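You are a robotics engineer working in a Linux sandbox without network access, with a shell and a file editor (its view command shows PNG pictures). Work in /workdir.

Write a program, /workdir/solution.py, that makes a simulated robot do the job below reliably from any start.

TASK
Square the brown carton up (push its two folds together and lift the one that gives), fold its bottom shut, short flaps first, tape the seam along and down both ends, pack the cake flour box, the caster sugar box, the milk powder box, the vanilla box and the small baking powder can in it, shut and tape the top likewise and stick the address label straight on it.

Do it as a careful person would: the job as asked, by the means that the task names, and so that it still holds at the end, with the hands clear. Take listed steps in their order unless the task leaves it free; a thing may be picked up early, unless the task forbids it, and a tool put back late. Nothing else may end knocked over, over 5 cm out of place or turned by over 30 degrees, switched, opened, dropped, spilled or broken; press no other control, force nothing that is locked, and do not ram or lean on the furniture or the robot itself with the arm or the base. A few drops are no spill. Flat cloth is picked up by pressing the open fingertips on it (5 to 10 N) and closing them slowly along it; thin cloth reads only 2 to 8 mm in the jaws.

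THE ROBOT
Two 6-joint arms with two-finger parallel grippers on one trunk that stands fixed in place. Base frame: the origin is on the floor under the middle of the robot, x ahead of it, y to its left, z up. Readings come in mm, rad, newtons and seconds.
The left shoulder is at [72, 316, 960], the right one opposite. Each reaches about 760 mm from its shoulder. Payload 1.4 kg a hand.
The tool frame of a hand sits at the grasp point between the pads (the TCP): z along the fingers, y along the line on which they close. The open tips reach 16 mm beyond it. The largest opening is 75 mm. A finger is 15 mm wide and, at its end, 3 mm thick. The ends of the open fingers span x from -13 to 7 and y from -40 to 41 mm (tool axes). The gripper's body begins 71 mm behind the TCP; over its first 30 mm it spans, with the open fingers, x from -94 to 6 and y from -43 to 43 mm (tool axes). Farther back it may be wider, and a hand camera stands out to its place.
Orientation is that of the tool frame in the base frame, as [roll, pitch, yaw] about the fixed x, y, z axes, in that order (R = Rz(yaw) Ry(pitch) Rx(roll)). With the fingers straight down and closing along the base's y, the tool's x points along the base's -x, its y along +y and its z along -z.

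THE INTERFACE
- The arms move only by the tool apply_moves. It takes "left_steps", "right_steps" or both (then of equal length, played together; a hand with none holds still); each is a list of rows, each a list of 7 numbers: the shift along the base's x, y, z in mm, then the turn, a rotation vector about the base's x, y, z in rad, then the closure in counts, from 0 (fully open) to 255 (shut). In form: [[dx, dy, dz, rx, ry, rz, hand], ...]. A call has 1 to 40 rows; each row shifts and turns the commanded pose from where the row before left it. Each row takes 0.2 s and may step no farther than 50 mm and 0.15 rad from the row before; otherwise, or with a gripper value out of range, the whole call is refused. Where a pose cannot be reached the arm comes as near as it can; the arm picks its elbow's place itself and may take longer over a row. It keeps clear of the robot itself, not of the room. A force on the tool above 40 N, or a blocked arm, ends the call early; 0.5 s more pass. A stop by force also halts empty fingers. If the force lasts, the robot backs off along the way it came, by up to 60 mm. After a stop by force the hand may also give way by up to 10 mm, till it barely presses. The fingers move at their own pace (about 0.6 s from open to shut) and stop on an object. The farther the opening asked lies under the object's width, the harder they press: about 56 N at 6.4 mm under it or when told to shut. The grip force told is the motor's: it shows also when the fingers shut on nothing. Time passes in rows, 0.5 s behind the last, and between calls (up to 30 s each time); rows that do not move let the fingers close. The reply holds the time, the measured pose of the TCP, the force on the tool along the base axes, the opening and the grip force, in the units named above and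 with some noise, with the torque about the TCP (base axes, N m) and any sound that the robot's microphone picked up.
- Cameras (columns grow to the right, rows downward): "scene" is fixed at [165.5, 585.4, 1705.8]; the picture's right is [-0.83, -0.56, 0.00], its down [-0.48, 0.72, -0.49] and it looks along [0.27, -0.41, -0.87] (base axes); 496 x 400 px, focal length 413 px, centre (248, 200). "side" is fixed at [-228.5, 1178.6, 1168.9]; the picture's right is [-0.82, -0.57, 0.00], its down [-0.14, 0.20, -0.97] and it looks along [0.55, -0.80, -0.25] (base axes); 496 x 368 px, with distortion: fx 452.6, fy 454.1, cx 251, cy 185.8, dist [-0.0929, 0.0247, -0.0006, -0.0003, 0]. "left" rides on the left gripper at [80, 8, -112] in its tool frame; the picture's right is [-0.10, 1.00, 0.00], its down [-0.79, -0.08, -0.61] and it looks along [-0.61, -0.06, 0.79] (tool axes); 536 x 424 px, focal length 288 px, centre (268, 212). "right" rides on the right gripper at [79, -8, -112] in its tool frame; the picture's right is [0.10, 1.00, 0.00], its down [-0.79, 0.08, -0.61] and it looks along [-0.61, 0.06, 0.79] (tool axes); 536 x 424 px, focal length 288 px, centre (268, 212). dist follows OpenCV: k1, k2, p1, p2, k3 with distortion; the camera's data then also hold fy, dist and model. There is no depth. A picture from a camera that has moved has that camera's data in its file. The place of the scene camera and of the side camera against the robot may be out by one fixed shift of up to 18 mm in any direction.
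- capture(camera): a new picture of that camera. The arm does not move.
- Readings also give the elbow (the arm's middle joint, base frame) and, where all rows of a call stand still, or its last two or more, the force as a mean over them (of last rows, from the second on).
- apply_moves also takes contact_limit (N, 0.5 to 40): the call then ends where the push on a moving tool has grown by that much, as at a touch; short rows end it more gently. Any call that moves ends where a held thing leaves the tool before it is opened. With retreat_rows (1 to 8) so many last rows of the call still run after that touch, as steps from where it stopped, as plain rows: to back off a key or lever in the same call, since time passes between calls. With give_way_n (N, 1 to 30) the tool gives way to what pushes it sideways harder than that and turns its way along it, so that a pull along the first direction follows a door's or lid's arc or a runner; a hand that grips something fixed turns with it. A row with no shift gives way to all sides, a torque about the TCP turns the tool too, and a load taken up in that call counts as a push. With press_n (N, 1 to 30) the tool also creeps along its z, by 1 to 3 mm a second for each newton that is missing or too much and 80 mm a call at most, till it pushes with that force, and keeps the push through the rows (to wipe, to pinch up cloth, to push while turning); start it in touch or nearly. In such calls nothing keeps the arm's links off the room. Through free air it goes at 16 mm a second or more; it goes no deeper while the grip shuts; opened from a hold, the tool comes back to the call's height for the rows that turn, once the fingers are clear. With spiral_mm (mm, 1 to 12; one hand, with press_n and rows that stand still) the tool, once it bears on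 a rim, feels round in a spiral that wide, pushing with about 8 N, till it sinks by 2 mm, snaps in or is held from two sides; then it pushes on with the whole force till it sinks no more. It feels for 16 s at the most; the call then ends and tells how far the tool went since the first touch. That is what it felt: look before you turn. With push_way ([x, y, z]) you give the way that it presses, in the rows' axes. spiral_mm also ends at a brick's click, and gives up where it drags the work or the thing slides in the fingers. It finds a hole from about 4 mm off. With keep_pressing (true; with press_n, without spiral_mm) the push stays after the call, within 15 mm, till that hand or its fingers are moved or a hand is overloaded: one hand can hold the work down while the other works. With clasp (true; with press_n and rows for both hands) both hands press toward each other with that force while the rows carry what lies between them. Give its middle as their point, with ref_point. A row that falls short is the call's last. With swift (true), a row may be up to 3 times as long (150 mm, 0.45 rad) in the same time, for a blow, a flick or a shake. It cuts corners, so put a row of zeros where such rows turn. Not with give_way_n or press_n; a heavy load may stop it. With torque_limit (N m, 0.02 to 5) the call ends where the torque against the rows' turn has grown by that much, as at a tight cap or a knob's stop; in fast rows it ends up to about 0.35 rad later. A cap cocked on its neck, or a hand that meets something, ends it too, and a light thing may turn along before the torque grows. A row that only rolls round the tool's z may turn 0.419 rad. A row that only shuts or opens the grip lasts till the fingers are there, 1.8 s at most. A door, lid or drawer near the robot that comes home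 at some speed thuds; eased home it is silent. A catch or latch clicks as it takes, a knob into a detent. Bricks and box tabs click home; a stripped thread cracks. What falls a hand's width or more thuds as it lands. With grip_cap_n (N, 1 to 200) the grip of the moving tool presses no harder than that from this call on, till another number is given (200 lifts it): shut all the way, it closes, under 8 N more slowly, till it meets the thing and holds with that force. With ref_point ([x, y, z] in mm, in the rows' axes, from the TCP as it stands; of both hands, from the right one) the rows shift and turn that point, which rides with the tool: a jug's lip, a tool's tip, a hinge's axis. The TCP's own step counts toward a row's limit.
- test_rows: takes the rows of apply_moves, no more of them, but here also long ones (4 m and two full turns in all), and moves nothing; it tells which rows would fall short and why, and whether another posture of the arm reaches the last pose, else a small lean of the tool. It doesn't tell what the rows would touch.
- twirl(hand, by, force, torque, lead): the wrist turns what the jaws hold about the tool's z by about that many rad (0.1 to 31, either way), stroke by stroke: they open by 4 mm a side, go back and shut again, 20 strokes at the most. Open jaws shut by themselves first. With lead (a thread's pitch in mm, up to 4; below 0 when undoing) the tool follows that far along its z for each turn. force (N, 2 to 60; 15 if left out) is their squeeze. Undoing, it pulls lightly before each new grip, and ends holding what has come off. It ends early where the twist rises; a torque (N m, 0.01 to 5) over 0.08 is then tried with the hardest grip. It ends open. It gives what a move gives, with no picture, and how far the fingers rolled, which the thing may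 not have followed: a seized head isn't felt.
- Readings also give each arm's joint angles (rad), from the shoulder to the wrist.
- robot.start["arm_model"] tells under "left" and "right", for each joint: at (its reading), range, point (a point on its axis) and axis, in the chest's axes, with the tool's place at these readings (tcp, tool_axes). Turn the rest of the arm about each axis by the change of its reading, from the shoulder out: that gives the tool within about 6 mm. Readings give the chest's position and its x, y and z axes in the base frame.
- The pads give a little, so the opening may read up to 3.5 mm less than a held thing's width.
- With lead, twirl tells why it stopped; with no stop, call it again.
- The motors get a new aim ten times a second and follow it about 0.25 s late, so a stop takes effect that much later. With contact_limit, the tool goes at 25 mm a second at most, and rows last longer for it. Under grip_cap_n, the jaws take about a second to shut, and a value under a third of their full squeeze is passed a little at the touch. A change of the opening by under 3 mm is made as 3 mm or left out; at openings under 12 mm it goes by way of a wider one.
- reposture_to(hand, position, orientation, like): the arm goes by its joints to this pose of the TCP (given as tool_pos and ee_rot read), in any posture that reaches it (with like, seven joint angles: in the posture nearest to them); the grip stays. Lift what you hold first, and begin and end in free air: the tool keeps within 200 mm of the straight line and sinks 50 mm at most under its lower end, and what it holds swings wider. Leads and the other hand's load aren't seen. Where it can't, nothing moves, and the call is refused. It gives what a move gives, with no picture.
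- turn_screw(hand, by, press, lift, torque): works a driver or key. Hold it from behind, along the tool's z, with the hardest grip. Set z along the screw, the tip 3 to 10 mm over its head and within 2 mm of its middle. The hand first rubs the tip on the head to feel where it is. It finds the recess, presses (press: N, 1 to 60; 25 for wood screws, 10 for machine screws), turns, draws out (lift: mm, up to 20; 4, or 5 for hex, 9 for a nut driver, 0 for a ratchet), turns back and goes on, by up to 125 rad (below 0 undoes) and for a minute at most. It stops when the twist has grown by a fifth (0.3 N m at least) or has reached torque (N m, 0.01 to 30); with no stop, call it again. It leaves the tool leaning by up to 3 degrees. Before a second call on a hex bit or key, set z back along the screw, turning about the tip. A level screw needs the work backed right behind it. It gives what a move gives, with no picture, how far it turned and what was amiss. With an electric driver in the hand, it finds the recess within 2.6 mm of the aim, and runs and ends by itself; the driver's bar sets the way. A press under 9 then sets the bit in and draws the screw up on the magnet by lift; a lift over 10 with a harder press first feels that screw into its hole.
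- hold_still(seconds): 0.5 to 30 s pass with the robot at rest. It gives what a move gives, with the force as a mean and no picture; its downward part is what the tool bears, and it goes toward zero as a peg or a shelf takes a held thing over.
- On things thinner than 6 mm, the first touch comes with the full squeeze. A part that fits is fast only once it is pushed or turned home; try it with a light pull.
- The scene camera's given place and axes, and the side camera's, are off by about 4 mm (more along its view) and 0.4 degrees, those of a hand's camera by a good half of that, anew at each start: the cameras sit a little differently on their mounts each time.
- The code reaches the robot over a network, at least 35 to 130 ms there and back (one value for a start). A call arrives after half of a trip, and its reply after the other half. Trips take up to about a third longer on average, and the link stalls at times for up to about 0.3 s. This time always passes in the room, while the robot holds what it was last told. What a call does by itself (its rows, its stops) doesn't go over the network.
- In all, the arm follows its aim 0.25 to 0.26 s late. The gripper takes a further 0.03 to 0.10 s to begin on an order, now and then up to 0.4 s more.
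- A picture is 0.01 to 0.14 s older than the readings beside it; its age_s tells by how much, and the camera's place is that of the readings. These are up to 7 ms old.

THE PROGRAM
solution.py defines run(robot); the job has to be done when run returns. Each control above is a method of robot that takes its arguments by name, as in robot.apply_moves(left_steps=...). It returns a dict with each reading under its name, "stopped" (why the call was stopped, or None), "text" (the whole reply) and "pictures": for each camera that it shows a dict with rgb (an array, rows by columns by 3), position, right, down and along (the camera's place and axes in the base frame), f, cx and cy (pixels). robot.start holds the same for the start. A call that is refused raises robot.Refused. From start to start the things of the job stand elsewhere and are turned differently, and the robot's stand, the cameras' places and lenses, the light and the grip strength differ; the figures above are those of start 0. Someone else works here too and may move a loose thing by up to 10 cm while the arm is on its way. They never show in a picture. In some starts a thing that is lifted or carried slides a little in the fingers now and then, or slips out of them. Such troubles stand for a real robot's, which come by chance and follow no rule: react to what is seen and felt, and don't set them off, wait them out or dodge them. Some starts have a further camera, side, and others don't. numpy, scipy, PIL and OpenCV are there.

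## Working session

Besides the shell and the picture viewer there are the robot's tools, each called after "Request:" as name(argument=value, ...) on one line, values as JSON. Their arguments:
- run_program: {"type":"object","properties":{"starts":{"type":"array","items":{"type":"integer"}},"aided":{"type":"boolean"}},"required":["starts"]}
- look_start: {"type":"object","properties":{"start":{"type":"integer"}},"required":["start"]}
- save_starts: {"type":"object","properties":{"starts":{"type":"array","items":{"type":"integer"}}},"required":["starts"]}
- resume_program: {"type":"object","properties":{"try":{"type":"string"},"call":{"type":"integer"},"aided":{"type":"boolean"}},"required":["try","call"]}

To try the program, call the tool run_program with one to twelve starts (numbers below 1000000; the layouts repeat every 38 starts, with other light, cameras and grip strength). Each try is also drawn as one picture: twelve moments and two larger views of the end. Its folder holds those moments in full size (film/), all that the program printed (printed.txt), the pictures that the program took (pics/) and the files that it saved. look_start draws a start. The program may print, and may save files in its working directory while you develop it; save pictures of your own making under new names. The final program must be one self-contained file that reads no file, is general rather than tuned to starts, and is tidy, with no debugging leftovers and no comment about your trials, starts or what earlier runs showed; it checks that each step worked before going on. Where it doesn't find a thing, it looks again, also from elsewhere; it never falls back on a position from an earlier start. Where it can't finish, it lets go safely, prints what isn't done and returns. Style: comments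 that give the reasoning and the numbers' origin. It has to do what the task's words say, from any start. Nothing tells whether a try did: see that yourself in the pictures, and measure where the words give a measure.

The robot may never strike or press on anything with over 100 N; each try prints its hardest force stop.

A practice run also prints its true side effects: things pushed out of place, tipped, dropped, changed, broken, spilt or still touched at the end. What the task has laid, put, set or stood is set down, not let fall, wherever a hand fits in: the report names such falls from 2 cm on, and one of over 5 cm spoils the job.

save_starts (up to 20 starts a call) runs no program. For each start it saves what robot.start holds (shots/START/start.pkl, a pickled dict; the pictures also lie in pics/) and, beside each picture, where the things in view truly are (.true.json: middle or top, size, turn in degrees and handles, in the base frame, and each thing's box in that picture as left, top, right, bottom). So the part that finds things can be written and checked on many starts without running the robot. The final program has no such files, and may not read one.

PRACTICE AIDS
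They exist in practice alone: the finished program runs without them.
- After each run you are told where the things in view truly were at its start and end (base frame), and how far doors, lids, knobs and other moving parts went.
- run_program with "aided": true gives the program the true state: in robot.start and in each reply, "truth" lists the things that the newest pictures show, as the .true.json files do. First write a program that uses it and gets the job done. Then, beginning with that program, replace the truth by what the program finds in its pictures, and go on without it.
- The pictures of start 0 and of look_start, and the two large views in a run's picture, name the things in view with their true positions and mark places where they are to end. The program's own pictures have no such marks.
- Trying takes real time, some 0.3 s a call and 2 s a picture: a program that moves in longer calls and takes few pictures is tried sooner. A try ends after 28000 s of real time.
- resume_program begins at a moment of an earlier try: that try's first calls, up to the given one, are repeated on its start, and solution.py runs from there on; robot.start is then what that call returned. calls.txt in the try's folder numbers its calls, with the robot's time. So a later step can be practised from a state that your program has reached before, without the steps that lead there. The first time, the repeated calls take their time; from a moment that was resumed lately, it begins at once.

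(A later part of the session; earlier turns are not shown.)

```bash
cd /workdir && cat src/a_base.py src/b_robot.py
```

```text
from itertools import product

import cv2
import numpy as np
from scipy.optimize import least_squares
from scipy.sparse.csgraph import dijkstra
from scipy.spatial.distance import cdist
from scipy.spatial.transform import Rotation

# ----------------------------------------------------------------------------------------------
# Geometry. Lengths in mm; a pose is (point, rotation matrix) in the base frame.
# ----------------------------------------------------------------------------------------------
X, Y, Z = np.eye(3)
LEFT, RIGHT = "left", "right"
SIDE = {LEFT: 1, RIGHT: -1}
OTHER = {LEFT: RIGHT, RIGHT: LEFT}


class Trouble(Exception):
    """A step could not be brought about; the message says which."""


def vec(*values):
    return np.array(values, float)


def unit(v):
    return np.asarray(v, float) / np.linalg.norm(v)


def turned(rotvec):
    return cv2.Rodrigues(np.asarray(rotvec, float))[0]


def rot(axis, degrees):
    return turned(unit(axis) * np.radians(degrees))


def rotvec(R):
    return Rotation.from_matrix(R).as_rotvec()


def cross(a, b):
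    return vec(a[1] * b[2] - a[2] * b[1], a[2] * b[0] - a[0] * b[2], a[0] * b[1] - a[1] * b[0])


def frame(z, x=None, y=None):
    """Axes with z as given, and x (or y) as near to the given direction as it can be."""
    z = unit(z)
    if y is None:
        y = cross(z, x)
    x = unit(cross(y, z))
    return np.column_stack([x, cross(z, x), z])


# ----------------------------------------------------------------------------------------------
# The arms. robot.start["arm_model"], turned back to all joints at zero, gives these figures.
# ----------------------------------------------------------------------------------------------
JOINT_RANGE = np.array([[-2.583, 3.019], [-1.536, 2.059], [0.035, 3.054],
                        [-1.536, 1.536], [0.035, 3.107], [-2.059, 2.059]])
UPPER_ARM, FOREARM, FOREARM_KINK, WRIST_LINK = 264.0, np.hypot(245, 60), np.arctan2(60, 245), 74.0
WRIST_TO_TCP = vec(44, 0, 166.3)
JOINT_LEVER = vec(400, 400, 330, 230, 170, 110)    # about how far a radian of each joint moves the hand


def chain(hand, q):
    """Tool pose at joint angles q, and a point on each joint's axis with that axis."""
    s = SIDE[hand]
    out, across = vec(np.cos(q[0]), -s * np.sin(q[0]), 0), vec(s * np.sin(q[0]), np.cos(q[0]), 0)

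    def leaning(angle):
        return out * np.sin(angle) + Z * np.cos(angle)

    foot = vec(60, 300 * s, 960)
    shoulder = foot + 20 * out
    elbow = shoulder + UPPER_ARM * leaning(q[1])
    knuckle = elbow + FOREARM * leaning(q[1] + q[2] - FOREARM_KINK)
    link, normal = leaning(q[1] + q[2] + q[3]), leaning(q[1] + q[2] + q[3] + np.pi / 2)
    wrist = knuckle + WRIST_LINK * link
    z = link * np.sin(q[4]) - s * across * np.cos(q[4])
    x = normal * np.cos(q[5]) - s * cross(z, normal) * np.sin(q[5])
    R = np.column_stack([x, cross(z, x), z])
    points = np.array([foot, shoulder, elbow, knuckle, wrist, wrist])
    axes = np.array([-s * Z, across, across, across, -s * normal, -s * z])
    return wrist + R @ WRIST_TO_TCP, R, points, axes


def pose_at(hand, q):
    return chain(hand, q)[:2]


def joints_for(hand, p, R):
    """Joint angles for a tool pose, and the room (rad) left to the nearest limit; < 0: no reach."""
    s = SIDE[hand]
    wrist = p - R @ WRIST_TO_TCP - vec(60, 300 * s, 960)
    azimuth = np.arctan2(wrist[1], wrist[0])
    out = vec(np.cos(azimuth), np.sin(azimuth), 0)
    z = R[:, 2]
    pitch = np.arctan2(z @ out, z[2])
    if pitch < -1:
        pitch += 2 * np.pi
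    normal = out * np.cos(pitch) - Z * np.sin(pitch)
    r, h = wrist @ out - 20 - WRIST_LINK * np.sin(pitch), wrist[2] - WRIST_LINK * np.cos(pitch)
    span = np.hypot(r, h)
    bend = np.arccos(np.clip((span ** 2 - UPPER_ARM ** 2 - FOREARM ** 2) / (2 * UPPER_ARM * FOREARM), -1, 1))
    q2 = np.arctan2(r, h) - np.arctan2(FOREARM * np.sin(bend), UPPER_ARM + FOREARM * np.cos(bend))
    q3 = bend + FOREARM_KINK
    q = vec(-s * azimuth, q2, q3, pitch - q2 - q3, np.arccos(np.clip(-s * (z @ cross(Z, out)), -1, 1)),
            -s * np.arctan2(-(R[:, 1] @ normal), R[:, 0] @ normal))
    # The last 8 mm before the arm is stretched straight count as out of reach.
    room = min((q - JOINT_RANGE[:, 0]).min(), (JOINT_RANGE[:, 1] - q).min(), (UPPER_ARM + FOREARM - 8 - span) / 100)
    return q, room


def torques(hand, q, force, at):
    """Joint torques (N m) from a force (N) at a point given in tool axes."""
    p, R, points, axes = chain(hand, q)
    return np.einsum("ij,ij->i", np.cross((p + R @ at - points) / 1000, force), axes)


def own_weight(hand, q):
    """Joint torques (N m) from the links' weight; the masses (kg) are those usual for such an arm."""
    p, R, points, axes = chain(hand, q)
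    links = [(1.24, (points[1] + points[2]) / 2), (0.85, (points[2] + points[3]) / 2),
             (0.46, 0.2 * points[3] + 0.8 * points[4]), (0.35, points[4] + 35 * R[:, 2]),
             (0.70, p + R @ vec(-40, 0, -85))]
    total = np.zeros(6)
    for k, (mass, centre) in enumerate(links):
        lever = (centre - points[:k + 2]) / 1000
        total[:k + 2] += 9.81 * mass * (lever[:, 0] * axes[:k + 2, 1] - lever[:, 1] * axes[:k + 2, 0])
    return total


class View:
    """A picture with the pose of its camera (axes: right, down, along)."""

    def __init__(self, picture):
        self.rgb = np.ascontiguousarray(picture["rgb"])
        self.p = vec(*picture["position"])
        self.R = Rotation.from_matrix(np.array([picture["right"], picture["down"], picture["along"]]).T).as_matrix()
        self.f = picture["f"]
        # Pixel centres lie at whole numbers here, half a pixel off the camera's own count.
        self.centre = vec(picture["cx"], picture["cy"]) - 0.5
        self.free = np.ones(self.rgb.shape[:2], bool)
        self.hand = None

    def project(self, points):
        local = (np.asarray(points) - self.p) @ self.R
        return self.centre + self.f * local[..., :2] / np.maximum(local[..., 2:], 1.0)

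    def rays(self, pixels):
        flat = (np.asarray(pixels, float) - self.centre) / self.f
        return np.concatenate([flat, np.ones(flat.shape[:-1] + (1,))], -1) @ self.R.T

    def on_level(self, pixels, z):
        rays = self.rays(pixels)
        return self.p + rays * ((z - self.p[2]) / np.minimum(rays[..., 2:], -1e-3))
# ----------------------------------------------------------------------------------------------
# Moving the soft arms to true poses.
# ----------------------------------------------------------------------------------------------
# A joint comes to rest this far behind its command (measured on free moves, rad).
FRICTION_LAG = np.radians([0.35, 0.75, 0.9, 0.85, 0.8, 0.65])
# Motor torque for each radian of lag (N m), from the lag under known loads.
STIFFNESS = vec(80, 80, 80, 10, 10, 10)
# Give of the gears between a motor and its link (rad for each N m), from bundle-adjusted pictures.
GEAR_GIVE = np.radians([0.04, 0.04, 0.04, 0.35, 0.8, 0.5])
OPEN, SHUT = 0, 255


def jaws(width):
    """The closure in counts for an opening in mm."""
    return int(round(255 * (1 - np.clip(width, 0, 75) / 75)))


class Arm:
    """What is known of one arm: how its true joints differ from the read ones, and its command."""

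    def __init__(self, hand, reading):
        self.hand = hand
        self.offset = np.zeros(6)    # true minus read joint angles, found from pictures
        self.give = GEAR_GIVE.copy()
        self.mount = np.zeros(6)     # error of the camera's stated place (mm) and turn (rad), tool axes
        self.bias = np.zeros(6)      # lag that friction and load don't explain, learnt while moving
        self.way = np.zeros(6)       # the direction in which each joint moved last
        self.load = (0.0, np.zeros(3))    # weight (N) in the hand and its centre in tool axes
        self.held = None             # its shape, as balls in tool axes
        self.push = np.zeros(3)      # force (N) that it is to exert
        self.touch = vec(-3, 0, 16)  # the point, in tool axes, with which it does so
        self.grip = jaws(reading[hand + "_grip_width"])
        self.read(reading)
        self.command = self.read_pose
        self.aim = self.pose()

    def read(self, reading):
        h = self.hand
        self.read_pose = (vec(*reading[h + "_tool_pos"]), Rotation.from_euler("xyz", reading[h + "_ee_rot"]).as_matrix())
        self.q = joints_for(h, *self.read_pose)[0]
        self.force = vec(*reading.get(h + "_mean force", reading[h + "_contact_force"]))
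        self.twist = vec(*reading[h + "_torque"])
        self.width = reading[h + "_grip_width"]

    def load_torque(self, q):
        return torques(self.hand, q, -self.load[0] * Z, self.load[1]) - torques(self.hand, q, self.push, self.touch)

    def true_minus_read(self, q):
        return self.offset + self.give * (own_weight(self.hand, q) + self.load_torque(q))

    def pose(self):
        """The true pose of the tool."""
        return pose_at(self.hand, self.q + self.true_minus_read(self.q))

    def point(self, in_tool):
        p, R = self.pose()
        return p + R @ in_tool

    def reading_for(self, pose):
        """The joint readings at which the tool truly has this pose."""
        q = joints_for(self.hand, *pose)[0]
        return q - self.true_minus_read(q)

    def room(self, pose):
        return joints_for(self.hand, *pose_at(self.hand, self.reading_for(pose)))[1]

    def balls(self, q=None):
        return arm_balls(self.hand, joints_for(self.hand, *self.aim)[0] if q is None else q, self.width, self.held)

    def command_for(self, q):
        return q + self.bias + self.way * FRICTION_LAG - self.load_torque(q) / STIFFNESS

    def row_to(self, command):
        (p0, R0), (p1, R1) = self.command, command
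        self.command = command
        return [*map(float, p1 - p0), *map(float, rotvec(R1 @ R0.T)), self.grip]


def between(a, b, t):
    return a[0] + (b[0] - a[0]) * t, turned(rotvec(b[1] @ a[1].T) * t) @ a[1]


def distance(a, b):
    return max(np.linalg.norm(a[0] - b[0]), 250 * np.linalg.norm(rotvec(a[1] @ b[1].T)))


def spaced(way, count=None):
    """Evenly spaced postures along a way through joint space, some 30 mm apart unless a count is given."""
    gone = np.r_[0, np.cumsum(np.linalg.norm(np.diff(way, axis=0) * JOINT_LEVER, axis=1) + 1e-6)]
    at = np.linspace(0, gone[-1], 1 + (count or int(gone[-1] / 30) + 1))[1:]
    return np.column_stack([np.interp(at, gone, joint) for joint in np.transpose(way)])


class Robot:
    """Both arms, moved along true poses."""

    def __init__(self, link):
        self.link = link
        self.arm = {hand: Arm(hand, link.start) for hand in SIDE}
        self.reading = link.start
        self.room = Room()

    def send(self, rows, **options):
        """Play rows for one hand or both; False if a force stopped them."""
        count = len(next(iter(rows.values())))
        for first in range(0, count, 40):
            steps = {hand + "_steps": r[first:first + 40] for hand, r in rows.items()}
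            self.reading = self.link.apply_moves(**steps, **options)
            for arm in self.arm.values():
                arm.read(self.reading)
            if self.reading["stopped"]:
                for hand in rows:
                    arm = self.arm[hand]
                    arm.command, arm.aim = arm.read_pose, arm.pose()
                return False
        return True

    def follow(self, paths, speed=150.0, wait=0, **options):
        """Lead the hands through their lists of poses (of equal length) in straight lines.

        A pose may have a third item: the force that the hand is to exert there. speed is in mm/s;
        a radian of turn counts as 250 mm. wait rows stand still at the end.
        """
        poses = {hand: [] for hand in paths}
        last = {hand: (*self.arm[hand].aim, self.arm[hand].push) for hand in paths}
        for step in zip(*paths.values()):
            far = max(distance(pose, last[hand]) for hand, pose in zip(paths, step))
            count = max(1, int(np.ceil(far / min(0.2 * speed, 32.0) - 0.1)))
            for hand, pose in zip(paths, step):
                before, push = last[hand][2], pose[2] if len(pose) > 2 else last[hand][2]
                poses[hand] += [(*between(last[hand], pose, t), before + (push - before) * t)
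                                for t in np.arange(1, count + 1) / count]
                last[hand] = (*pose[:2], push)
        for hand in paths:
            for pose in poses[hand]:
                if self.arm[hand].room(pose[:2]) < -0.03:
                    raise Trouble(f"the {hand} arm cannot reach {np.round(pose[0])}")
        commands = {}
        for hand in paths:
            arm = self.arm[hand]
            turning_point = arm.reading_for(arm.aim)
            commands[hand] = []
            for p, R, push in poses[hand] + poses[hand][-1:] * wait:
                arm.aim, arm.push = (p, R), push
                q = arm.reading_for(arm.aim)
                # The allowance for friction swings over as a joint turns back, within 0.4 degrees.
                arm.way = np.clip(arm.way + (q - turning_point) / 0.0035, -1, 1)
                turning_point = q
                commands[hand].append(pose_at(hand, np.clip(arm.command_for(q), *(JOINT_RANGE + [0.01, -0.01]).T)))
        return self.play(commands, **options)

    def play(self, commands, **options):
        """Send commanded poses as rows, splitting steps over the limits of 50 mm and 0.15 rad."""
        rows = {hand: [] for hand in commands}
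        for step in zip(*commands.values()):
            starts = [self.arm[hand].command for hand in commands]
            parts = int(max(max(np.linalg.norm(b[0] - a[0]) / 49, np.linalg.norm(rotvec(b[1] @ a[1].T)) / 0.148)
                            for a, b in zip(starts, step))) + 1
            for hand, a, b in zip(commands, starts, step):
                rows[hand] += [self.arm[hand].row_to(between(a, b, (k + 1) / parts)) for k in range(parts)]
        return self.send(rows, **options)

    def line(self, hand, p=None, R=None, push=None, **options):
        arm = self.arm[hand]
        pose = [now if new is None else new for new, now in zip((p, R, push), (*arm.aim, arm.push))]
        return self.follow({hand: [pose]}, **options)

    def shift(self, hand, by, **options):
        return self.line(hand, self.arm[hand].aim[0] + by, **options)

    def arc(self, hand, pose, start=None, count=6):
        """Poses on the way that turns all joints evenly, which stays within their ranges."""
        q0, q1 = (joints_for(hand, *end[:2])[0] for end in (start or self.arm[hand].aim, pose))
        return [pose_at(hand, q0 + (q1 - q0) * k / count) for k in range(1, count)] + [pose]

    def swing(self, goals, **options):
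        return self.follow({hand: self.arc(hand, pose) for hand, pose in goals.items()}, **options)

    def travel(self, goals, speed=220.0, **options):
        """Take hands to their goals by free ways: together if they stay apart, else one after the other."""
        if len(goals) == 2:
            ways = {hand: self.room.route(self.arm[hand], goal, None) for hand, goal in goals.items()}
            count = max(len(spaced(way)) for way in ways.values())
            ways = {hand: spaced(way, count) for hand, way in ways.items()}
            apart = [apartness(self.arm[LEFT].balls(a), self.arm[RIGHT].balls(b)) for a, b in zip(ways[LEFT], ways[RIGHT])]
            if min(apart) >= min(35, apart[0] - 2, apart[-1] - 2):
                return self.follow({hand: [pose_at(hand, q) for q in way] for hand, way in ways.items()}, speed, **options)
        # The hand whose goal lies farther from the other hand goes first.
        for hand in sorted(goals, key=lambda h: -apartness(self.arm[h].balls(joints_for(h, *goals[h][:2])[0]), self.arm[OTHER[h]].balls())):
            way = spaced(self.room.route(self.arm[hand], goals[hand], self.arm[OTHER[hand]].balls()))
            self.follow({hand: [pose_at(hand, q) for q in way]}, speed, **options)

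    def settle(self, *hands, within=1.5, tries=3):
        """In free air: nudge the joints that friction has left off their aim."""
        for _ in range(tries):
            commands = {}
            for hand in hands:
                arm = self.arm[hand]
                p, R = arm.pose()
                if max(np.linalg.norm(p - arm.aim[0]), 120 * np.linalg.norm(rotvec(R @ arm.aim[1].T))) < within:
                    continue
                q = arm.reading_for(arm.aim)
                error = q - arm.q
                off = np.abs(error) > np.radians([0.1, 0.12, 0.12, 0.25, 0.25, 0.4])
                onward = off & (error * arm.way > 0)
                arm.bias = np.clip(arm.bias + np.where(onward, 0.9 * error, 0.4 * error * off), -0.06, 0.06)
                arm.way = np.where(off & ~onward, 0.8 * np.sign(error), arm.way)
                commands[hand] = [pose_at(hand, arm.command_for(q))] * 2
            if not commands:
                return
            self.play(commands)

    def grip(self, closures, wait=2, **options):
        for hand, closure in closures.items():
            self.arm[hand].grip = closure
        return self.play({hand: [self.arm[hand].command] * wait for hand in closures}, **options)

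    def look(self, hand):
        """A picture from a hand's camera, placed by the arm's true pose."""
        arm = self.arm[hand]
        view = View(self.link.capture(camera=hand)["pictures"][hand])
        p, R = arm.read_pose
        view.hand, view.q, view.torque = hand, arm.q, own_weight(hand, arm.q) + arm.load_torque(arm.q)
        view.on_tool = R.T @ (view.p - p), R.T @ view.R
        view.free = clear_of_fingers(view.rgb.shape[:2], arm.width)
        place(view, arm)
        return view


def place(view, arm, play=0.0):
    """Set a hand picture's pose from its joint readings; play is an extra turn of each joint."""
    p, R = pose_at(view.hand, view.q + arm.offset + arm.give * view.torque + play)
    view.p = p + R @ (view.on_tool[0] + arm.mount[:3])
    view.R = R @ turned(arm.mount[3:]) @ view.on_tool[1]


def clear_of_fingers(shape, width):
    """Where a hand's picture is not hidden by its own gripper (outlines read off such pictures)."""
    hidden = np.zeros(shape, np.uint8)
    hidden[295:] = 1
    inward = 2.0 * (75 - width) / 2
    for side in (-1, 1):
        outline = [(76 - inward, 156), (58 - inward, 172), (58 - 1.3 * inward, 300), (250 - 2.2 * inward, 300)]
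        cv2.fillConvexPoly(hidden, np.int32([(268 + side * u, v) for u, v in outline]), 1)
    return hidden == 0
```

```bash
cd /workdir && cat ex.py
```

```text
from dev import *
def square(r,C,u,along=-25,wr=7):
    v=cross(Z,u); C=C+along*u; A=C+110*v; Cc=C-260*v; yaw=np.degrees(np.arctan2(u[1],u[0]))
    R={h:rot(u,-s*35)@pointing(33,yaw,0) for h,s in SIDE.items()}
    w={LEFT:0,RIGHT:wr}
    tip={h:vec(7,-s*(3+w[h]/2),16) for h,s in SIDE.items()}
    hz={h:(w[h]+6)*np.sin(np.radians(35)) for h in SIDE}
    at=lambda h,p:(p-R[h]@tip[h],R[h])
    now=lambda h:r.arm[h].point(tip[h])
    def go(a,b,**k): r.follow({LEFT:[at(LEFT,a)],RIGHT:[at(RIGHT,b)]},**k)
    def push(F,d=v):
        for h,s in SIDE.items(): r.arm[h].push,r.arm[h].touch=-s*F*d,tip[h]
    def tell(t): print(t,now(LEFT),now(RIGHT),'d',round(np.linalg.norm(now(LEFT)-now(RIGHT)),1),'F',r.arm[RIGHT].force,'wall',wall(peek(r)))
    for h in SIDE: r.arm[h].grip=jaws(w[h])
    a,c=A+hz[LEFT]*Z,Cc+hz[RIGHT]*Z
    r.swing({LEFT:at(LEFT,a+9*v+90*Z),RIGHT:at(RIGHT,c-14*v+90*Z)})
    go(a+9*v+18*Z,c-14*v+18*Z,speed=80,wait=1); r.settle(*SIDE,tries=2)
    go(a+9*v-4*Z,c-14*v-4*Z,speed=40,wait=1); tell('touch')
    a=now(LEFT); c[2]=now(RIGHT)[2]; span=lambda:np.linalg.norm(now(LEFT)-now(RIGHT))
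    r.line(RIGHT,*at(RIGHT,c-14*v+2*Z),speed=30,wait=1); r.settle(RIGHT,within=1,tries=2); tell('hover')
    c=c+v*((a-c)@v-370)
    for k in range(3):
        r.line(RIGHT,*at(RIGHT,c+8*v+(2+2*k)*Z),speed=30,wait=1); tell('meet')
        if span()<374: break
    a,z=now(LEFT),c[2]; c=now(RIGHT); c[2]=z
    push(4); go(a-3*Z,c-3*Z,wait=1); tell('push')
    assert 365<span()<375
    push(9); go(a-3*Z,c-2*Z,wait=1); tell('push')
    assert 365<span()<375
    span0=span(); a,c=now(LEFT),now(RIGHT); v=unit((a-c)*[1,1,0]); B=c+150*v-5.2*Z
    def corner(t): t=np.radians(t); return B+150*(-v*np.cos(t)+Z*np.sin(t))
    last=2
    for th,F in ((4,15),(9,20),(24,16),(45,6),(70,3),(100,3)):
        push(F,unit(a-corner(th)))
        ts=np.linspace(last,th,2+int((th-last)/12))[1:]; last=th
        r.follow({LEFT:[at(LEFT,a-2*Z)]*len(ts),RIGHT:[at(RIGHT,corner(t)) for t in ts]},speed=60,wait=1); tell('th%d'%th)
        if th<=24: assert span()>span0-20
        if th==24: assert span()<span0-4
    return dict(a=a,B=B,v=v,u=cross(v,Z),R=R,tip=tip)

def gun_truth(r,cams=('scene','right')):
    g=peek(r,cams)['red tape gun']; return vec(*g['centre']),rot(Z,g['yaw'])
def grasp_pose(G,flip,beta=0,ga=-72):
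    o,Rg=G; a,b,c=Rg.T
    return o+Rg@vec(ga,-17,0),frame(-c*np.cos(np.radians(beta))+a*np.sin(np.radians(beta)),y=-b if flip else b)
def take(r,P,w=50):
    r.arm[RIGHT].grip=jaws(w)
    r.swing({RIGHT:(P[0]+90*Z,P[1])},speed=220); r.line(RIGHT,P[0]+30*Z,wait=1); r.settle(RIGHT,tries=2)
    r.line(RIGHT,P[0],speed=80,wait=1); r.grip({RIGHT:SHUT},wait=5); show(r,RIGHT,'gripped')
def pivot(G,deg):
    o,Rg=G; c=o+Rg@vec(34,7.5,0); Q=rot(Z,deg); return c+Q@(o-c),Q@Rg
def regrasp(r):
    G=gun_truth(r); take(r,grasp_pose(G,0,10))
    turn=next(d for d in range(-30,-90,-2) if r.arm[RIGHT].room(grasp_pose(pivot(G,d),1))>.1); print('turn',turn)
    r.follow({RIGHT:[grasp_pose(pivot(G,d),0,10) for d in np.linspace(0,turn,8)[1:]]},speed=100,wait=1); show(r,RIGHT,'pivoted')
    r.grip({RIGHT:jaws(50)}); r.shift(RIGHT,90*Z)
    G2=gun_truth(r); print(G2[0],pivot(G,turn)[0],np.degrees(rotvec(G2[1])))
    P=grasp_pose(G2,1); take(r,P)
    p,R=r.arm[RIGHT].pose(); G2=gun_truth(r,('scene',))
    return R.T@(G2[0]-p),R.T@G2[1]
SH=vec(16,11,0)
def gun_tool(hold,roller,az,psi):
    t=rot(Z,az)@X; a=-Z*np.cos(np.radians(psi))-t*np.sin(np.radians(psi)); b=-t*np.cos(np.radians(psi))+Z*np.sin(np.radians(psi))
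    Rg=np.column_stack([a,b,cross(a,b)]); R=Rg@hold[1].T
    return roller-Rg@vec(141,-50,0)-R@hold[0],R
def leaning(h,along,lean,tilt):
    u=cross(along,Z); yaw=np.degrees(np.arctan2(u[1],u[0]))
    return rot(along,-tilt)@rot(u,-SIDE[h]*lean)@pointing(0,yaw)
def tip_at(p,R,tip=vec(-3,0,16)): return p-R@tip,R
def overfold(r,c,goal=138):
    v=c.R[:,0]*[1,1,0]; v=unit(v); B=c.wall(FRONT)[0]-110*v; B[2]=743.5
    top=lambda t:B+150*(-v*np.cos(np.radians(t))+Z*np.sin(np.radians(t)))+3.5*Z+70*v
    R=leaning(LEFT,v,18,12); L=r.arm[LEFT]; tip=vec(7,3,16)
    L.push=0*Z; p,R0=L.aim
    r.follow({LEFT:[(p+20*v+10*Z,R0),(p+70*v+170*Z,R0),tip_at(top(c.skew)+30*Z,R,tip)]},wait=1); r.settle(LEFT,tries=1)
    r.line(LEFT,*tip_at(top(c.skew)-6*Z,R,tip),speed=50,wait=1); c=carton_truth(r,c,tag='on top'); print(L.point(tip),top(c.skew),L.force)
    r.arm[RIGHT].push=0*Z; r.follow({RIGHT:[(r.arm[RIGHT].aim[0]+d,r.arm[RIGHT].aim[1]) for d in (-25*v,-70*v+40*Z)]}); c=carton_truth(r,c,tag='right off')
    last=c.skew
    for th,dz in ((115,-6),(goal,-5),(115,-3),(95,0)):
        r.follow({LEFT:[tip_at(top(t)+dz*Z,R,tip) for t in np.linspace(last,th,4)[1:]]},speed=70,wait=1); last=th
        if th==goal: r.link.hold_still(seconds=12)
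        c=carton_truth(r,c,tag='th%d'%th); print(L.point(tip),L.force)
    r.shift(LEFT,40*Z,wait=2); return carton_truth(r,c,tag='free')
CT={h:vec(-3,-SIDE[h]*3,16) for h in SIDE}
def clasp_poses(G,along,tilt,gap,lean=38):
    return {h:tip_at(G+SIDE[h]*(113.5+gap)*along,leaning(h,along,lean,tilt),CT[h]) for h in SIDE}
def both(r,poses,**k): return r.follow({h:[P[h] for P in poses] for h in SIDE},**k)
def tips(r): return [r.arm[h].point(CT[h]) for h in SIDE]
def clasp(r,G,along,tilt,top,F=5):
    for h in SIDE: r.arm[h].grip=SHUT
    r.swing(clasp_poses(G*[1,1,0]+top*Z,along,tilt/2,35),speed=200)
    both(r,[clasp_poses(G,along,tilt,22)],wait=1); r.settle(*SIDE,tries=1)
    both(r,[clasp_poses(G,along,tilt,-8)],speed=40,wait=1); a,b=tips(r); print('meet',a,b,(a-b)@along)
    for h in SIDE: r.arm[h].push=-SIDE[h]*F*along
    both(r,[clasp_poses(G,along,tilt,-4)],speed=40,wait=2); a,b=tips(r); print('clasp',a,b,(a-b)@along,r.arm[LEFT].force,r.arm[RIGHT].force)
def short_flaps(r,c,end,deep,frm=0,holds=(0,)):
    along=unit(c.R[:,0]*[1,1,0]); near=-cross(along,Z)
    def P(phi,gap=0):
        o={}
        for h in SIDE:
            way,n=c.flap(end,h,phi); d=c.wall(h)[2]
            p=c.hinge(end,h)+56*way+(3.5+gap)*n+d*np.sign(d@near)*20
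            o[h]=tip_at(p,leaning(h,along,np.interp(phi,(0,90,150,170),(36,24,2,-8)),np.interp(phi,(45,120),(22,10))),CT[h])
        return o
    r.travel(P(frm,22)); r.settle(*SIDE,tries=1)
    for hold in holds:
        both(r,[P(f) for f in np.linspace(frm,deep,9)],speed=90,wait=2); d=carton_truth(r,c,tag='deep%d'%deep); print(tips(r))
        if hold: r.link.hold_still(seconds=hold)
        frm=80
        both(r,[P(f) for f in np.linspace(deep,frm,5)[1:]]+[P(frm,30)],speed=90,wait=2); d=carton_truth(r,d,tag='rest after %d'%hold)
    return d
def long_flaps(r,c,end,deep=92,frm=0,steps=(30,60),holds=(0,)):
    along=unit(c.R[:,0]*[1,1,0]); out=cross(along,Z)
    near,far=(FRONT,BACK) if c.R[:,1]@out>0 else (BACK,FRONT)
    def P(phi,gap=0):
        o={}
        for h,w,tip,tilt in ((RIGHT,near,vec(-13,3,16),np.interp(phi,(0,90),(45,20))),(LEFT,far,vec(7,-3,16),0)):
            way,n=c.flap(end,w,phi)
            p=c.hinge(end,w)+55*way+(3.5+gap)*n+SIDE[h]*np.interp(phi,(30,80),(4,20))*along
            o[h]=tip_at(p,leaning(h,along,40,tilt),tip)
        return o
    r.travel(P(frm,20)); r.settle(*SIDE,tries=1); last=frm
    for hold in holds:
        for to in (*steps,deep):
            both(r,[P(f) for f in np.linspace(last,to,4)],speed=70,wait=2); last=to; d=carton_truth(r,c,tag='long%d'%to); print(tips(r),r.arm[LEFT].force,r.arm[RIGHT].force)
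            assert d.flaps[end,near]>to/3
        if hold: r.link.hold_still(seconds=hold)
        last=55; steps=()
        both(r,[P(f) for f in np.linspace(deep,last,5)[1:]]+[P(last,30)],speed=90,wait=2); d=carton_truth(r,d,tag='rest after %d'%hold)
    return d
SOLE=vec(-57,0,-17)
def sole_pose(p,along,h=LEFT,tilt=0):
    way=-SIDE[h]*along; a=np.radians(37)
    return tip_at(p,rot(along,-tilt)@frame(way*np.sin(a)-Z*np.cos(a),x=way),SOLE)
def flap_touch(c,end,w,h,phi,gap=0,off=0,r0=55):
    along=unit(c.R[:,0]*[1,1,0]); out=cross(along,Z); far=c.wall(w)[1]@out>0
    way,n=c.flap(end,w,phi); p=c.hinge(end,w)+r0*way+(3.5+gap)*n+SIDE[h]*off*along
    if far: return tip_at(p,leaning(h,along,np.interp(phi,(0,90),(62,42)),4),vec(7,-SIDE[h]*3,16))
    return tip_at(p,leaning(h,along,35,np.interp(phi,(0,90),(38,10))),vec(-13,-SIDE[h]*3,16))
def lifted(P,z): return P[0]+[0,0,1]*(z-P[0]),P[1]
def cam_pose(c,end,w,h,phi,off,lean,up=0,slope=35,d=20):
    along=unit(c.R[:,0]*[1,1,0]); out=cross(along,Z); far=c.wall(w)[1]@out>0; s=SIDE[h]
    A,B=(vec(7,s*3,16),vec(7,s*25,-64)) if far else (vec(-13,s*3,16),vec(-103,s*25,-52))
    if lean<0: A,B=A*[1,-1,1],B*[1,-1,1]
    e=leaning(h,along,lean,0)@(B-A); now=np.degrees(np.arctan2(e[2],e@out))
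    R=leaning(h,along,lean,((180-slope) if far else slope)-now); e=R@(B-A); e=e/np.hypot(e[2],e@out)
    way,n=c.flap(end,w,phi); edge=c.hinge(end,w)+75*way+3.5*n+s*off*along
    flat=e-(e@along)*along
    tip=edge-d*(e@along)*along-d*(flat if flat@n<0 else way)
    return tip_at(tip+up*Z,R,A)
class Long:
    def __init__(s,c,end):
        s.c,s.end=c,end; s.along=unit(c.R[:,0]*[1,1,0]); s.out=cross(s.along,Z); s.top=c.p+50.5*Z
        s.near,s.far=(FRONT,BACK) if c.R[:,1]@s.out>0 else (BACK,FRONT)
    def S(s,dz,d=0): return sole_pose(s.top+24*s.out+dz*Z-d*s.along,s.along,RIGHT,np.interp(dz,(10,100),(0,18)))
    def N(s,phi,up=0,off=82): return cam_pose(s.c,s.end,s.near,LEFT,phi,off,np.interp(phi,(60,90),(48,20)),up,np.interp(phi,(60,90),(35,70)))
    def F(s,phi,up=0,off=50): return cam_pose(s.c,s.end,s.far,RIGHT,phi,off,40,up,np.interp(phi,(50,90),(35,50)))
def long3(r,c,end):
    g=Long(c,end); S,N,F=g.S,g.N,g.F
    def tell(t):
        d=carton_truth(r,c,tag=t); print('   F',r.arm[LEFT].force,r.arm[RIGHT].force,'err',*[a.pose()[0]-a.aim[0] for a in r.arm.values()]); return d
    r.travel({RIGHT:S(100),LEFT:N(0,35)})
    r.follow({RIGHT:[S(50)],LEFT:[N(0,15)]},wait=1); r.settle(*SIDE,tries=2)
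    r.line(RIGHT,*S(-6),speed=60,wait=1); r.arm[RIGHT].touch=SOLE
    r.line(RIGHT,*S(-12),-4.5*Z,speed=60,wait=2); tell('sole')
    r.follow({LEFT:[N(0,-3),(*N(12,-4),-3*Z),N(28,-4)]},speed=50,wait=2); assert tell('near28').flaps[end,g.near]>8
    r.follow({LEFT:[N(f,-3) for f in (40,52)]},speed=60,wait=2); tell('near52')
    r.follow({RIGHT:[(*S(10,10),0*Z),S(60,40),S(100,80)],LEFT:[N(f,-3) for f in (54,64,75)]},speed=80,wait=1); tell('out')
    r.follow({LEFT:[N(85,-3),(*N(90,-4),-10*Z)]},speed=60,wait=2); c=g.c=tell('near90'); assert c.flaps[end,g.near]>70
    r.arm[RIGHT].touch=vec(-3,0,16)
    r.travel({RIGHT:F(0,40)}); r.line(RIGHT,*F(0,15),wait=1); r.settle(RIGHT,tries=1)
    r.follow({RIGHT:[F(0,-3),(*F(12,-4),-3*Z),F(28,-4),F(50,-3)]},speed=60,wait=2); tell('far50')
    r.follow({RIGHT:[F(f,-3) for f in (65,80,92)]},speed=60,wait=2); c=tell('far90'); r.link.capture(camera='side')
    r.follow({RIGHT:[F(80),(*F(60),0*Z),F(45),F(40,35)]},speed=80); r.follow({LEFT:[N(80),(*N(60),0*Z),N(45),N(40,35)]},speed=80,wait=2)
    return tell('rest')
def pinch_pose(c,key,h,lean,off,depth=16,bend=0):
    way,n=c.flap(*key); s=SIDE[h]; along=c.R[:,0]*np.sign(c.R[1,0])
    p=c.hinge(*key)+(75-depth)*way+1.75*n+off*along
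    way=way*np.cos(np.radians(bend))+n*np.sin(np.radians(bend)); l=np.radians(lean)
    return p,frame(-way*np.cos(l)-s*along*np.sin(l),x=s*along*np.cos(l)-way*np.sin(l))
def moved(c,Q,about,by=0*Z): return Carton(about+Q@(c.p-about)+by,Q@c.R,c.skew,c.flaps)
def corners(c): return np.array([c.hinge(e,w)+k*75*c.flap(e,w)[0]+3.5*c.wall(w)[1]+s*c.wall(w)[3]/2*c.wall(w)[2] for e in (BOTTOM,TOP) for w in WALLS for s in (1,-1) for k in (0,1)])
def resting(c,gap=0): return moved(c,np.eye(3),0*Z,(740+gap-corners(c)[:,2].min())*Z)
def stand_plan(c,goal,az,h=LEFT,lean=34,off=-20,bend=22,drag=50):
    along=unit(c.R[:,0]*[1,1,0]); key=(BOTTOM,BACK); az0=np.degrees(np.arctan2(along[1],along[0])); cs=[]; al=rot(Z,az)@X
    goal=vec(*goal,0)-drag/2*al
    for th,t,gap in ((0,0,0),(bend/2,0,0),(bend,0,0),(38,0,2),(55,.15,10),(72,.5,18),(90,1,22),(90,1,3)):
        cs.append(resting(Carton(c.p+t*(goal-c.p),rot(Z,t*(az-az0))@rot(along,th)@c.R,c.skew,c.flaps),gap))
    return cs,[pinch_pose(d,key,h,lean,off,bend=b) for d,b in zip(cs,[bend,bend/2]+[0]*9)]
def stand(r,c,goal,az,h=LEFT,drag=50,**k):
    cs,P=stand_plan(c,goal,az,h,drag=drag,**k); a=r.arm[h]; back=-c.R[:,2]; al=cs[-1].R[:,0]
    a.grip=jaws(44); r.travel({h:(P[0][0]+55*back,P[0][1])}); r.line(h,P[0][0]+42*back,wait=1); r.settle(h,tries=1)
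    r.line(h,*P[0],speed=70,wait=1); carton_truth(r,c,tag='in')
    a.grip=SHUT; r.follow({h:[(P[0][0]+z*Z,P[0][1]) for z in (0,4,10,16)]+P[1:3]},speed=80,wait=1); carton_truth(r,cs[2],tag='pinched'); print(cs[2].p,a.width)
    r.follow({h:P[3:-1]},speed=100,wait=2); carton_truth(r,cs[-2],tag='high'); print(cs[-2].p,a.width)
    p,R=P[-1]; H=cs[-1].hinge(BOTTOM,BACK); Q=rot(al,-9); p2,R2=H+Q@(p-H),Q@R
    r.line(h,p2,R2,speed=40,wait=1); carton_truth(r,cs[-1],tag='down')
    r.line(h,p2+drag*al,R2,speed=50,wait=1); carton_truth(r,cs[-1],tag='dragged')
    r.line(h,p+drag*al-4*Z,R,speed=40,wait=1); carton_truth(r,cs[-1],tag='level')
    r.grip({h:jaws(40)},wait=3); r.shift(h,-55*a.aim[1][:,2]); return carton_truth(r,cs[-1],tag='free')
def end_pinch(c,key,h,phi,lean,bulk,off=96,r0=55):
    way,n=c.flap(*key,phi); s=SIDE[h]; along=c.R[:,0]*np.sign(c.R[1,0]); l=np.radians(lean)
    return c.hinge(*key)+r0*way+1.75*n+s*off*along,frame(-way*np.cos(l)-s*along*np.sin(l),x=bulk*(s*along*np.cos(l)-way*np.sin(l)))
def flat_cam(c,end,w,phi,off,lean,slope,d,h=LEFT):
    along=unit(c.R[:,0]*[1,1,0]); out=cross(along,Z); way,n=c.flap(end,w,phi); R=leaning(h,along,lean,90-slope)
    up=-out*np.cos(np.radians(slope))+Z*np.sin(np.radians(slope))
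    return tip_at(c.hinge(end,w)+75*way+3.5*n+SIDE[h]*off*along-d*(up if up@n<0 else way),R,vec(7,0,16))
def long4(r,c,end,hold=6):
    g=Long(c,end); al,out=g.along,g.out; L,Rr=r.arm[LEFT],r.arm[RIGHT]
    def tell(t):
        d=carton_truth(r,c,tag=t); print('   F',L.force,Rr.force,'err',*[a.pose()[0]-a.aim[0] for a in r.arm.values()]); return d
    H=lambda dz,tilt=12:tip_at(g.top-40*out+dz*Z,leaning(RIGHT,al,0,tilt))
    def force(w,f):
        A=(0,4,14,28,40,52,68,90); return -np.interp(f,A,(0,1,3.2,3.2,3,2.5,1.5,0))*c.wall(w)[1]-np.interp(f,A,(0,4,7,8,8.5,9,11,15))*Z
    def F(f,k=1,dz=-3):
        p,R=flat_cam(c,end,g.far,f,70,42,np.interp(f,(48,70,90),(32,48,62)),np.interp(f,(0,40,70),(18,24,14))); return p+dz*Z,R,k*force(g.far,f)
    def N(f,k=1,dz=-3):
        p,R=cam_pose(c,end,g.near,RIGHT,f,15,15,dz,np.interp(f,(0,48,90),(52,45,58)),np.interp(f,(0,40,70),(18,22,14))); return p,R,k*force(g.near,f)
    Rr.grip=OPEN; L.grip=SHUT; L.touch=vec(7,0,0)
    r.travel({RIGHT:H(40),LEFT:F(0,0,28)}); r.follow({RIGHT:[H(25)],LEFT:[F(0,0,14)]},wait=1); r.settle(*SIDE,tries=2)
    r.follow({RIGHT:[(*H(-14),-2*Z)],LEFT:[F(0)]},speed=60,wait=1); tell('held')
    r.follow({LEFT:[F(4),F(14)]},speed=30,wait=1); tell('far14')
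    for f in (28,40,52):
        r.follow({LEFT:[F(f-6),F(f)]},speed=30,wait=2); d=tell('far%d'%f)
    assert d.flaps[end,g.far]>25
    r.follow({RIGHT:[(*H(30),0*Z),H(100,30)],LEFT:[F(56),F(68)]},speed=100); tell('far68')
    r.follow({LEFT:[F(80),F(90)]},speed=50,wait=1); tell('far90')
    r.follow({LEFT:[F(90,1.25)]},speed=50,wait=1); c=tell('far90+'); g=Long(c,end)
    Rr.grip=SHUT; Rr.touch=vec(-25,0,6); r.travel({RIGHT:N(0,0,26)}); r.line(RIGHT,*N(0,0,14),wait=1); r.settle(RIGHT,tries=1)
    r.follow({RIGHT:[N(0),N(4),N(14),N(28)]},speed=30,wait=1); assert tell('near28').flaps[end,g.near]>12
    r.follow({RIGHT:[N(40),N(52)]},speed=50,wait=1); tell('near52')
    r.follow({RIGHT:[N(68),N(80),N(90)]},speed=50,wait=1); tell('near90')
    r.follow({RIGHT:[N(90,1.25)]},speed=50,wait=1); c=tell('near90+')
    r.link.hold_still(seconds=hold); tell('set')
    for k in (.9,.7,.5,.3): r.follow({RIGHT:[N(90,k)],LEFT:[F(90,k)]},wait=2); tell('k%.1f'%k)
    r.follow({RIGHT:[N(75,.2),N(55,0),N(45,0,30)],LEFT:[F(75,.2),F(55,0),F(45,0,30)]},speed=80,wait=1)
    return tell('rest')
def sole_cam(c,end,w,h,phi,off,twist,lean,tilt,d):
    """twist>0: heel turned toward the other hand's end; tilt>0: wrist tipped outward (steeper sole)"""
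    s=SIDE[h]; along=unit(c.R[:,0]*[1,1,0]); along=along*np.sign(along[1]); inw=-unit(c.wall(w)[1]*[1,1,0]); t=np.radians(twist)
    R=frame(-Z,x=-(inw*np.cos(t)-s*along*np.sin(t))); R=rot(cross(Z,s*along),lean)@rot(cross(inw,Z),tilt)@R
    way,n=c.flap(end,w,phi); edge=c.hinge(end,w)+75*way+3.5*n+s*off*along
    def cam(k):
        A=vec(-13,3*k,16); e=R@(vec(-103,25*k,-52)-A); return A,e/np.hypot(e[2],e@inw)
    A,e=min(map(cam,(1,-1)),key=lambda t:t[1][2]); flat=e-(e@along)*along
    return tip_at(edge-d*(e@along)*along-d*(flat if flat@n<0 else way),R,A)
def long5(r,c,end,hold=10):
    g=Long(c,end); L,Rr=r.arm[LEFT],r.arm[RIGHT]
    def tell(t):
        d=carton_truth(r,c,tag=t); print('   F',L.force,Rr.force,'err',*[a.pose()[0]-a.aim[0] for a in r.arm.values()]); return d
    def P(f,k=1,dz=-3):
        d=np.interp(f,(0,30,60,90),(22,18,12,12)); o={}; M=.02*(min(f,10)+.42*max(f-10,0))
        for h,w,a in ((LEFT,g.far,(75,35,22,np.interp(f,(0,50,90),(-3,-3,12)))),(RIGHT,g.near,(62,-10,15,np.interp(f,(0,90),(24,14))))):
            p,R=sole_cam(c,end,w,h,f,*a,d); way,n=c.flap(end,w,f); o[h]=(p+dz*Z,R,-k*(M/.07*n+np.interp(f,(0,10,60,90),(0,3,2,0))*way))
        return o
    for a in (L,Rr): a.grip=SHUT; a.touch=vec(-20,0,10)
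    r.travel(P(0,0,22)); both(r,[P(0,0,12)],wait=1); r.settle(*SIDE,tries=2)
    both(r,[P(0)],speed=40,wait=1); tell('touch'); last=0
    for f in (15,30,45,60,75,90):
        both(r,[P(t) for t in np.linspace(last,f,3)[1:]],speed=40,wait=1); last=f; tell('long%d'%f)
    both(r,[P(90,1.4)],speed=40,wait=1); c=tell('more')
    r.link.hold_still(seconds=hold); tell('set')
    for k in (.9,.7,.5,.3): both(r,[P(90,k)],wait=2); tell('k%.1f'%k)
    both(r,[P(75,.2),P(55,0),P(48,0,30)],speed=60,wait=2)
    return tell('rest')
def long6(r,c,end,hold=10):
    g=Long(c,end); L,Rr=r.arm[LEFT],r.arm[RIGHT]
    def tell(t):
        d=carton_truth(r,c,tag=t); print('   F',L.force,Rr.force,'err',*[a.pose()[0]-a.aim[0] for a in r.arm.values()]); return d
    def P(f,k=1,gap=0):
        o={}; M=np.interp(f,(0,10,20,55,90),(0,.24,.36,.45,.52)); off=np.interp(f,(25,70),(2,16))
        for h,w in ((LEFT,g.far),(RIGHT,g.near)):
            if h==LEFT: p,R=flat_cam(c,end,w,f,off,33,np.interp(f,(0,40,90),(64,66,74)),16)
            else: p,R=cam_pose(c,end,w,RIGHT,f,off,35,0,np.interp(f,(0,40,90),(58,52,52)),16)
            way,n=c.flap(end,w,f); o[h]=(p+gap*unit(n+Z),R,-k*(M/np.interp(f,(15,35),(.073,.06))*n+np.interp(f,(0,10,60,90),(0,1.5,1,0))*way))
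        return o
    for a in (L,Rr): a.grip=SHUT; a.touch=vec(-3,0,10)
    r.travel(P(0,0,24)); both(r,[P(0,0,12)],wait=1); r.settle(*SIDE,tries=2)
    both(r,[P(0,0,-2)],speed=40,wait=1); tell('touch'); last=0
    for f in (15,30,45,60,75,90):
        both(r,[P(t) for t in np.linspace(last,f,3)[1:]],speed=40,wait=1); last=f; d=tell('long%d'%f)
        assert min(d.flaps[end,FRONT],d.flaps[end,BACK])>f-35 or f<20
    both(r,[P(90,1.4)],speed=40,wait=1); tell('more')
    r.link.hold_still(seconds=hold); tell('set')
    for k in (1,.8,.6,.4): both(r,[P(90,k)],wait=2); tell('k%.1f'%k)
    both(r,[P(75,.2),P(55,0),P(48,0,30)],speed=60,wait=2)
    return tell('rest')
def long7(r,c,end,hold=10):
    g=Long(c,end); L,Rr=r.arm[LEFT],r.arm[RIGHT]
    def tell(t):
        d=carton_truth(r,c,tag=t); print('   F',L.force,Rr.force,'err',*[a.pose()[0]-a.aim[0] for a in r.arm.values()]); return d
    def cam(h,f,k=1,gap=0):
        w=g.far if h==LEFT else g.near; off=np.interp(f,(35,80),(0,22))
        if h==LEFT: p,R=flat_cam(c,end,w,f,off+8,38,np.interp(f,(0,45,90),(48,46,70)),15)
        else: p,R=cam_pose(c,end,w,RIGHT,f,off,35,0,np.interp(f,(0,45,90),(56,48,66)),15)
        way,n=c.flap(end,w,min(f,.5*f+10,f-4) if f<50 else f-(90-f)*.35)
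        return p+gap*unit(c.flap(end,w,f)[1]+Z),R,-k*(np.interp(f,(0,10,20,30,45,60,90),(0,3.2,6,8,7.8,7,7))*n+np.interp(f,(0,10,45,90),(0,2,2,0))*way)
    def stop(F=0*Z,gap=0):
        way,n=c.flap(end,g.far,0); return (*tip_at(c.hinge(end,g.far)+35*way+(3.5+gap)*n,leaning(LEFT,g.along,55,0),vec(7,-3,16)),-.8*(F@n)*n)
    def pair(fs,**k): N=[cam(RIGHT,f) for f in fs]; r.follow({RIGHT:N,LEFT:[stop(P[2],-2) for P in N]},speed=40,wait=1,**k)
    for a in (L,Rr): a.grip=SHUT; a.touch=vec(-3,0,10)
    r.travel({RIGHT:cam(RIGHT,0,0,24),LEFT:stop(gap=18)}); r.follow({RIGHT:[cam(RIGHT,0,0,12)],LEFT:[stop(gap=10)]},wait=1); r.settle(*SIDE,tries=2)
    pair([0]); tell('touch')
    pair([10,20,30]); tell('near30'); pair([38,45]); assert tell('near45').flaps[end,g.near]>32
    pair([60,75,90]); tell('near90')
    r.follow({RIGHT:[cam(RIGHT,90,1.8)],LEFT:[stop(gap=16)]},speed=40,wait=1); c=tell('anchor'); g=Long(c,end)
    r.travel({LEFT:cam(LEFT,0,0,24)}); r.line(LEFT,*cam(LEFT,0,0,12),wait=1); r.settle(LEFT,tries=1)
    def alone(fs): F=[cam(LEFT,f) for f in fs]; p,R=Rr.aim; r.follow({LEFT:F,RIGHT:[(p,R,-12.6*Z-.4*P[2]*[1,1,0]) for P in F]},speed=40,wait=1)
    alone([0,10,20,30]); tell('far30'); alone([38,45]); assert tell('far45').flaps[end,g.far]>32
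    alone([60,75,90]); tell('far90')
    r.line(LEFT,*cam(LEFT,90,1.5),wait=1); tell('more')
    r.link.hold_still(seconds=hold); tell('set')
    for k in (1,.8,.6,.4): r.follow({h:[cam(h,90,k)] for h in SIDE},wait=2); tell('k%.1f'%k)
    r.follow({h:[cam(h,75,.2),cam(h,55,0),cam(h,48,0,30)] for h in SIDE},speed=60,wait=2)
    return tell('rest')
def astride(c,end,h,off,z,lean,tilt=0,shift=0):
    g=Long(c,end); s=SIDE[h]; l=np.radians(lean)
    return tip_at(g.top+off*g.along+shift*g.out+(3.5+z)*Z,rot(g.along,-tilt)@frame(-Z*np.cos(l)-s*g.along*np.sin(l),x=s*g.along),vec(7,0,16))
def roll_flap(r,c,end,w,lean,most=75,F=5):
    a=r.arm[LEFT]; P=lambda f:end_pinch(c,(end,w),LEFT,f,lean,1,off=98,r0=55); f0=c.flaps[end,w]
    top=max(f for f in range(0,most+1,2) if all(a.room(P(g))>.06 for g in range(0,f+1,6)) and a.room(P(f))>.06)
    a.grip=jaws(32); a.touch=0*Z; r.travel({LEFT:back(P(f0),55)}); r.line(LEFT,*back(P(f0),45),wait=1); r.settle(LEFT,tries=2)
    r.line(LEFT,*P(f0),speed=70,wait=1); r.grip({LEFT:SHUT},wait=5); print(a.width,top)
    r.follow({LEFT:[(*P(f0),-F*Z)]+[P(f) for f in np.linspace(f0,top,8)[1:]]},speed=60,wait=1); d=carton_truth(r,c,tag='top'); show(r,LEFT)
    return d,P,top
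def back(Q,d): return Q[0]-d*Q[1][:,2],Q[1]
def long8(r,c,end):
    g=Long(c,end); Rr=r.arm[RIGHT]
    d,P,top=roll_flap(r,c,end,g.near,76); r.link.hold_still(seconds=5); rest=.58*top
    r.follow({LEFT:[P((top+rest)/2),(*P(rest),0*Z)]},speed=70); r.grip({LEFT:jaws(30)},wait=3); r.line(LEFT,*back(P(rest),50),wait=1)
    c=carton_truth(r,c,tag='rest')
    c,P,top=roll_flap(r,c,end,g.far,82,54)
    A=lambda z,t=0,s=0:astride(c,end,RIGHT,-25,z,15,t,s)
    Rr.grip=OPEN; Rr.touch=vec(7,0,16); r.travel({RIGHT:A(75,10,-4)}); r.settle(RIGHT,tries=1)
    r.line(RIGHT,*A(36,4,-4),speed=70,wait=1); r.grip({RIGHT:jaws(55)}); carton_truth(r,c,tag='astride')
    r.arm[LEFT].grip=jaws(26); r.follow({LEFT:[(*P(top),0*Z)]},wait=2); r.line(LEFT,*back(P(top),50),wait=1); carton_truth(r,c,tag='handed')
    Rr.grip=jaws(36); r.line(RIGHT,*A(24),-8*Z,speed=50,wait=1); carton_truth(r,c,tag='z24'); show(r,RIGHT)
    Rr.grip=jaws(26); r.line(RIGHT,*A(0),-12*Z,speed=50,wait=1); carton_truth(r,c,tag='z0'); show(r,RIGHT)
    r.line(RIGHT,*A(0),-17*Z,speed=50,wait=1); carton_truth(r,c,tag='17N'); show(r,RIGHT)
    r.link.hold_still(seconds=10)
    for F in (14,11,8): r.line(RIGHT,*A(0),-F*Z,speed=50,wait=2); carton_truth(r,c,tag='%dN'%F); show(r,RIGHT)
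    Rr.grip=jaws(50); r.follow({RIGHT:[(*A(30),0*Z),A(75,10)]},speed=70,wait=1)
    return carton_truth(r,c,tag='rest')
```

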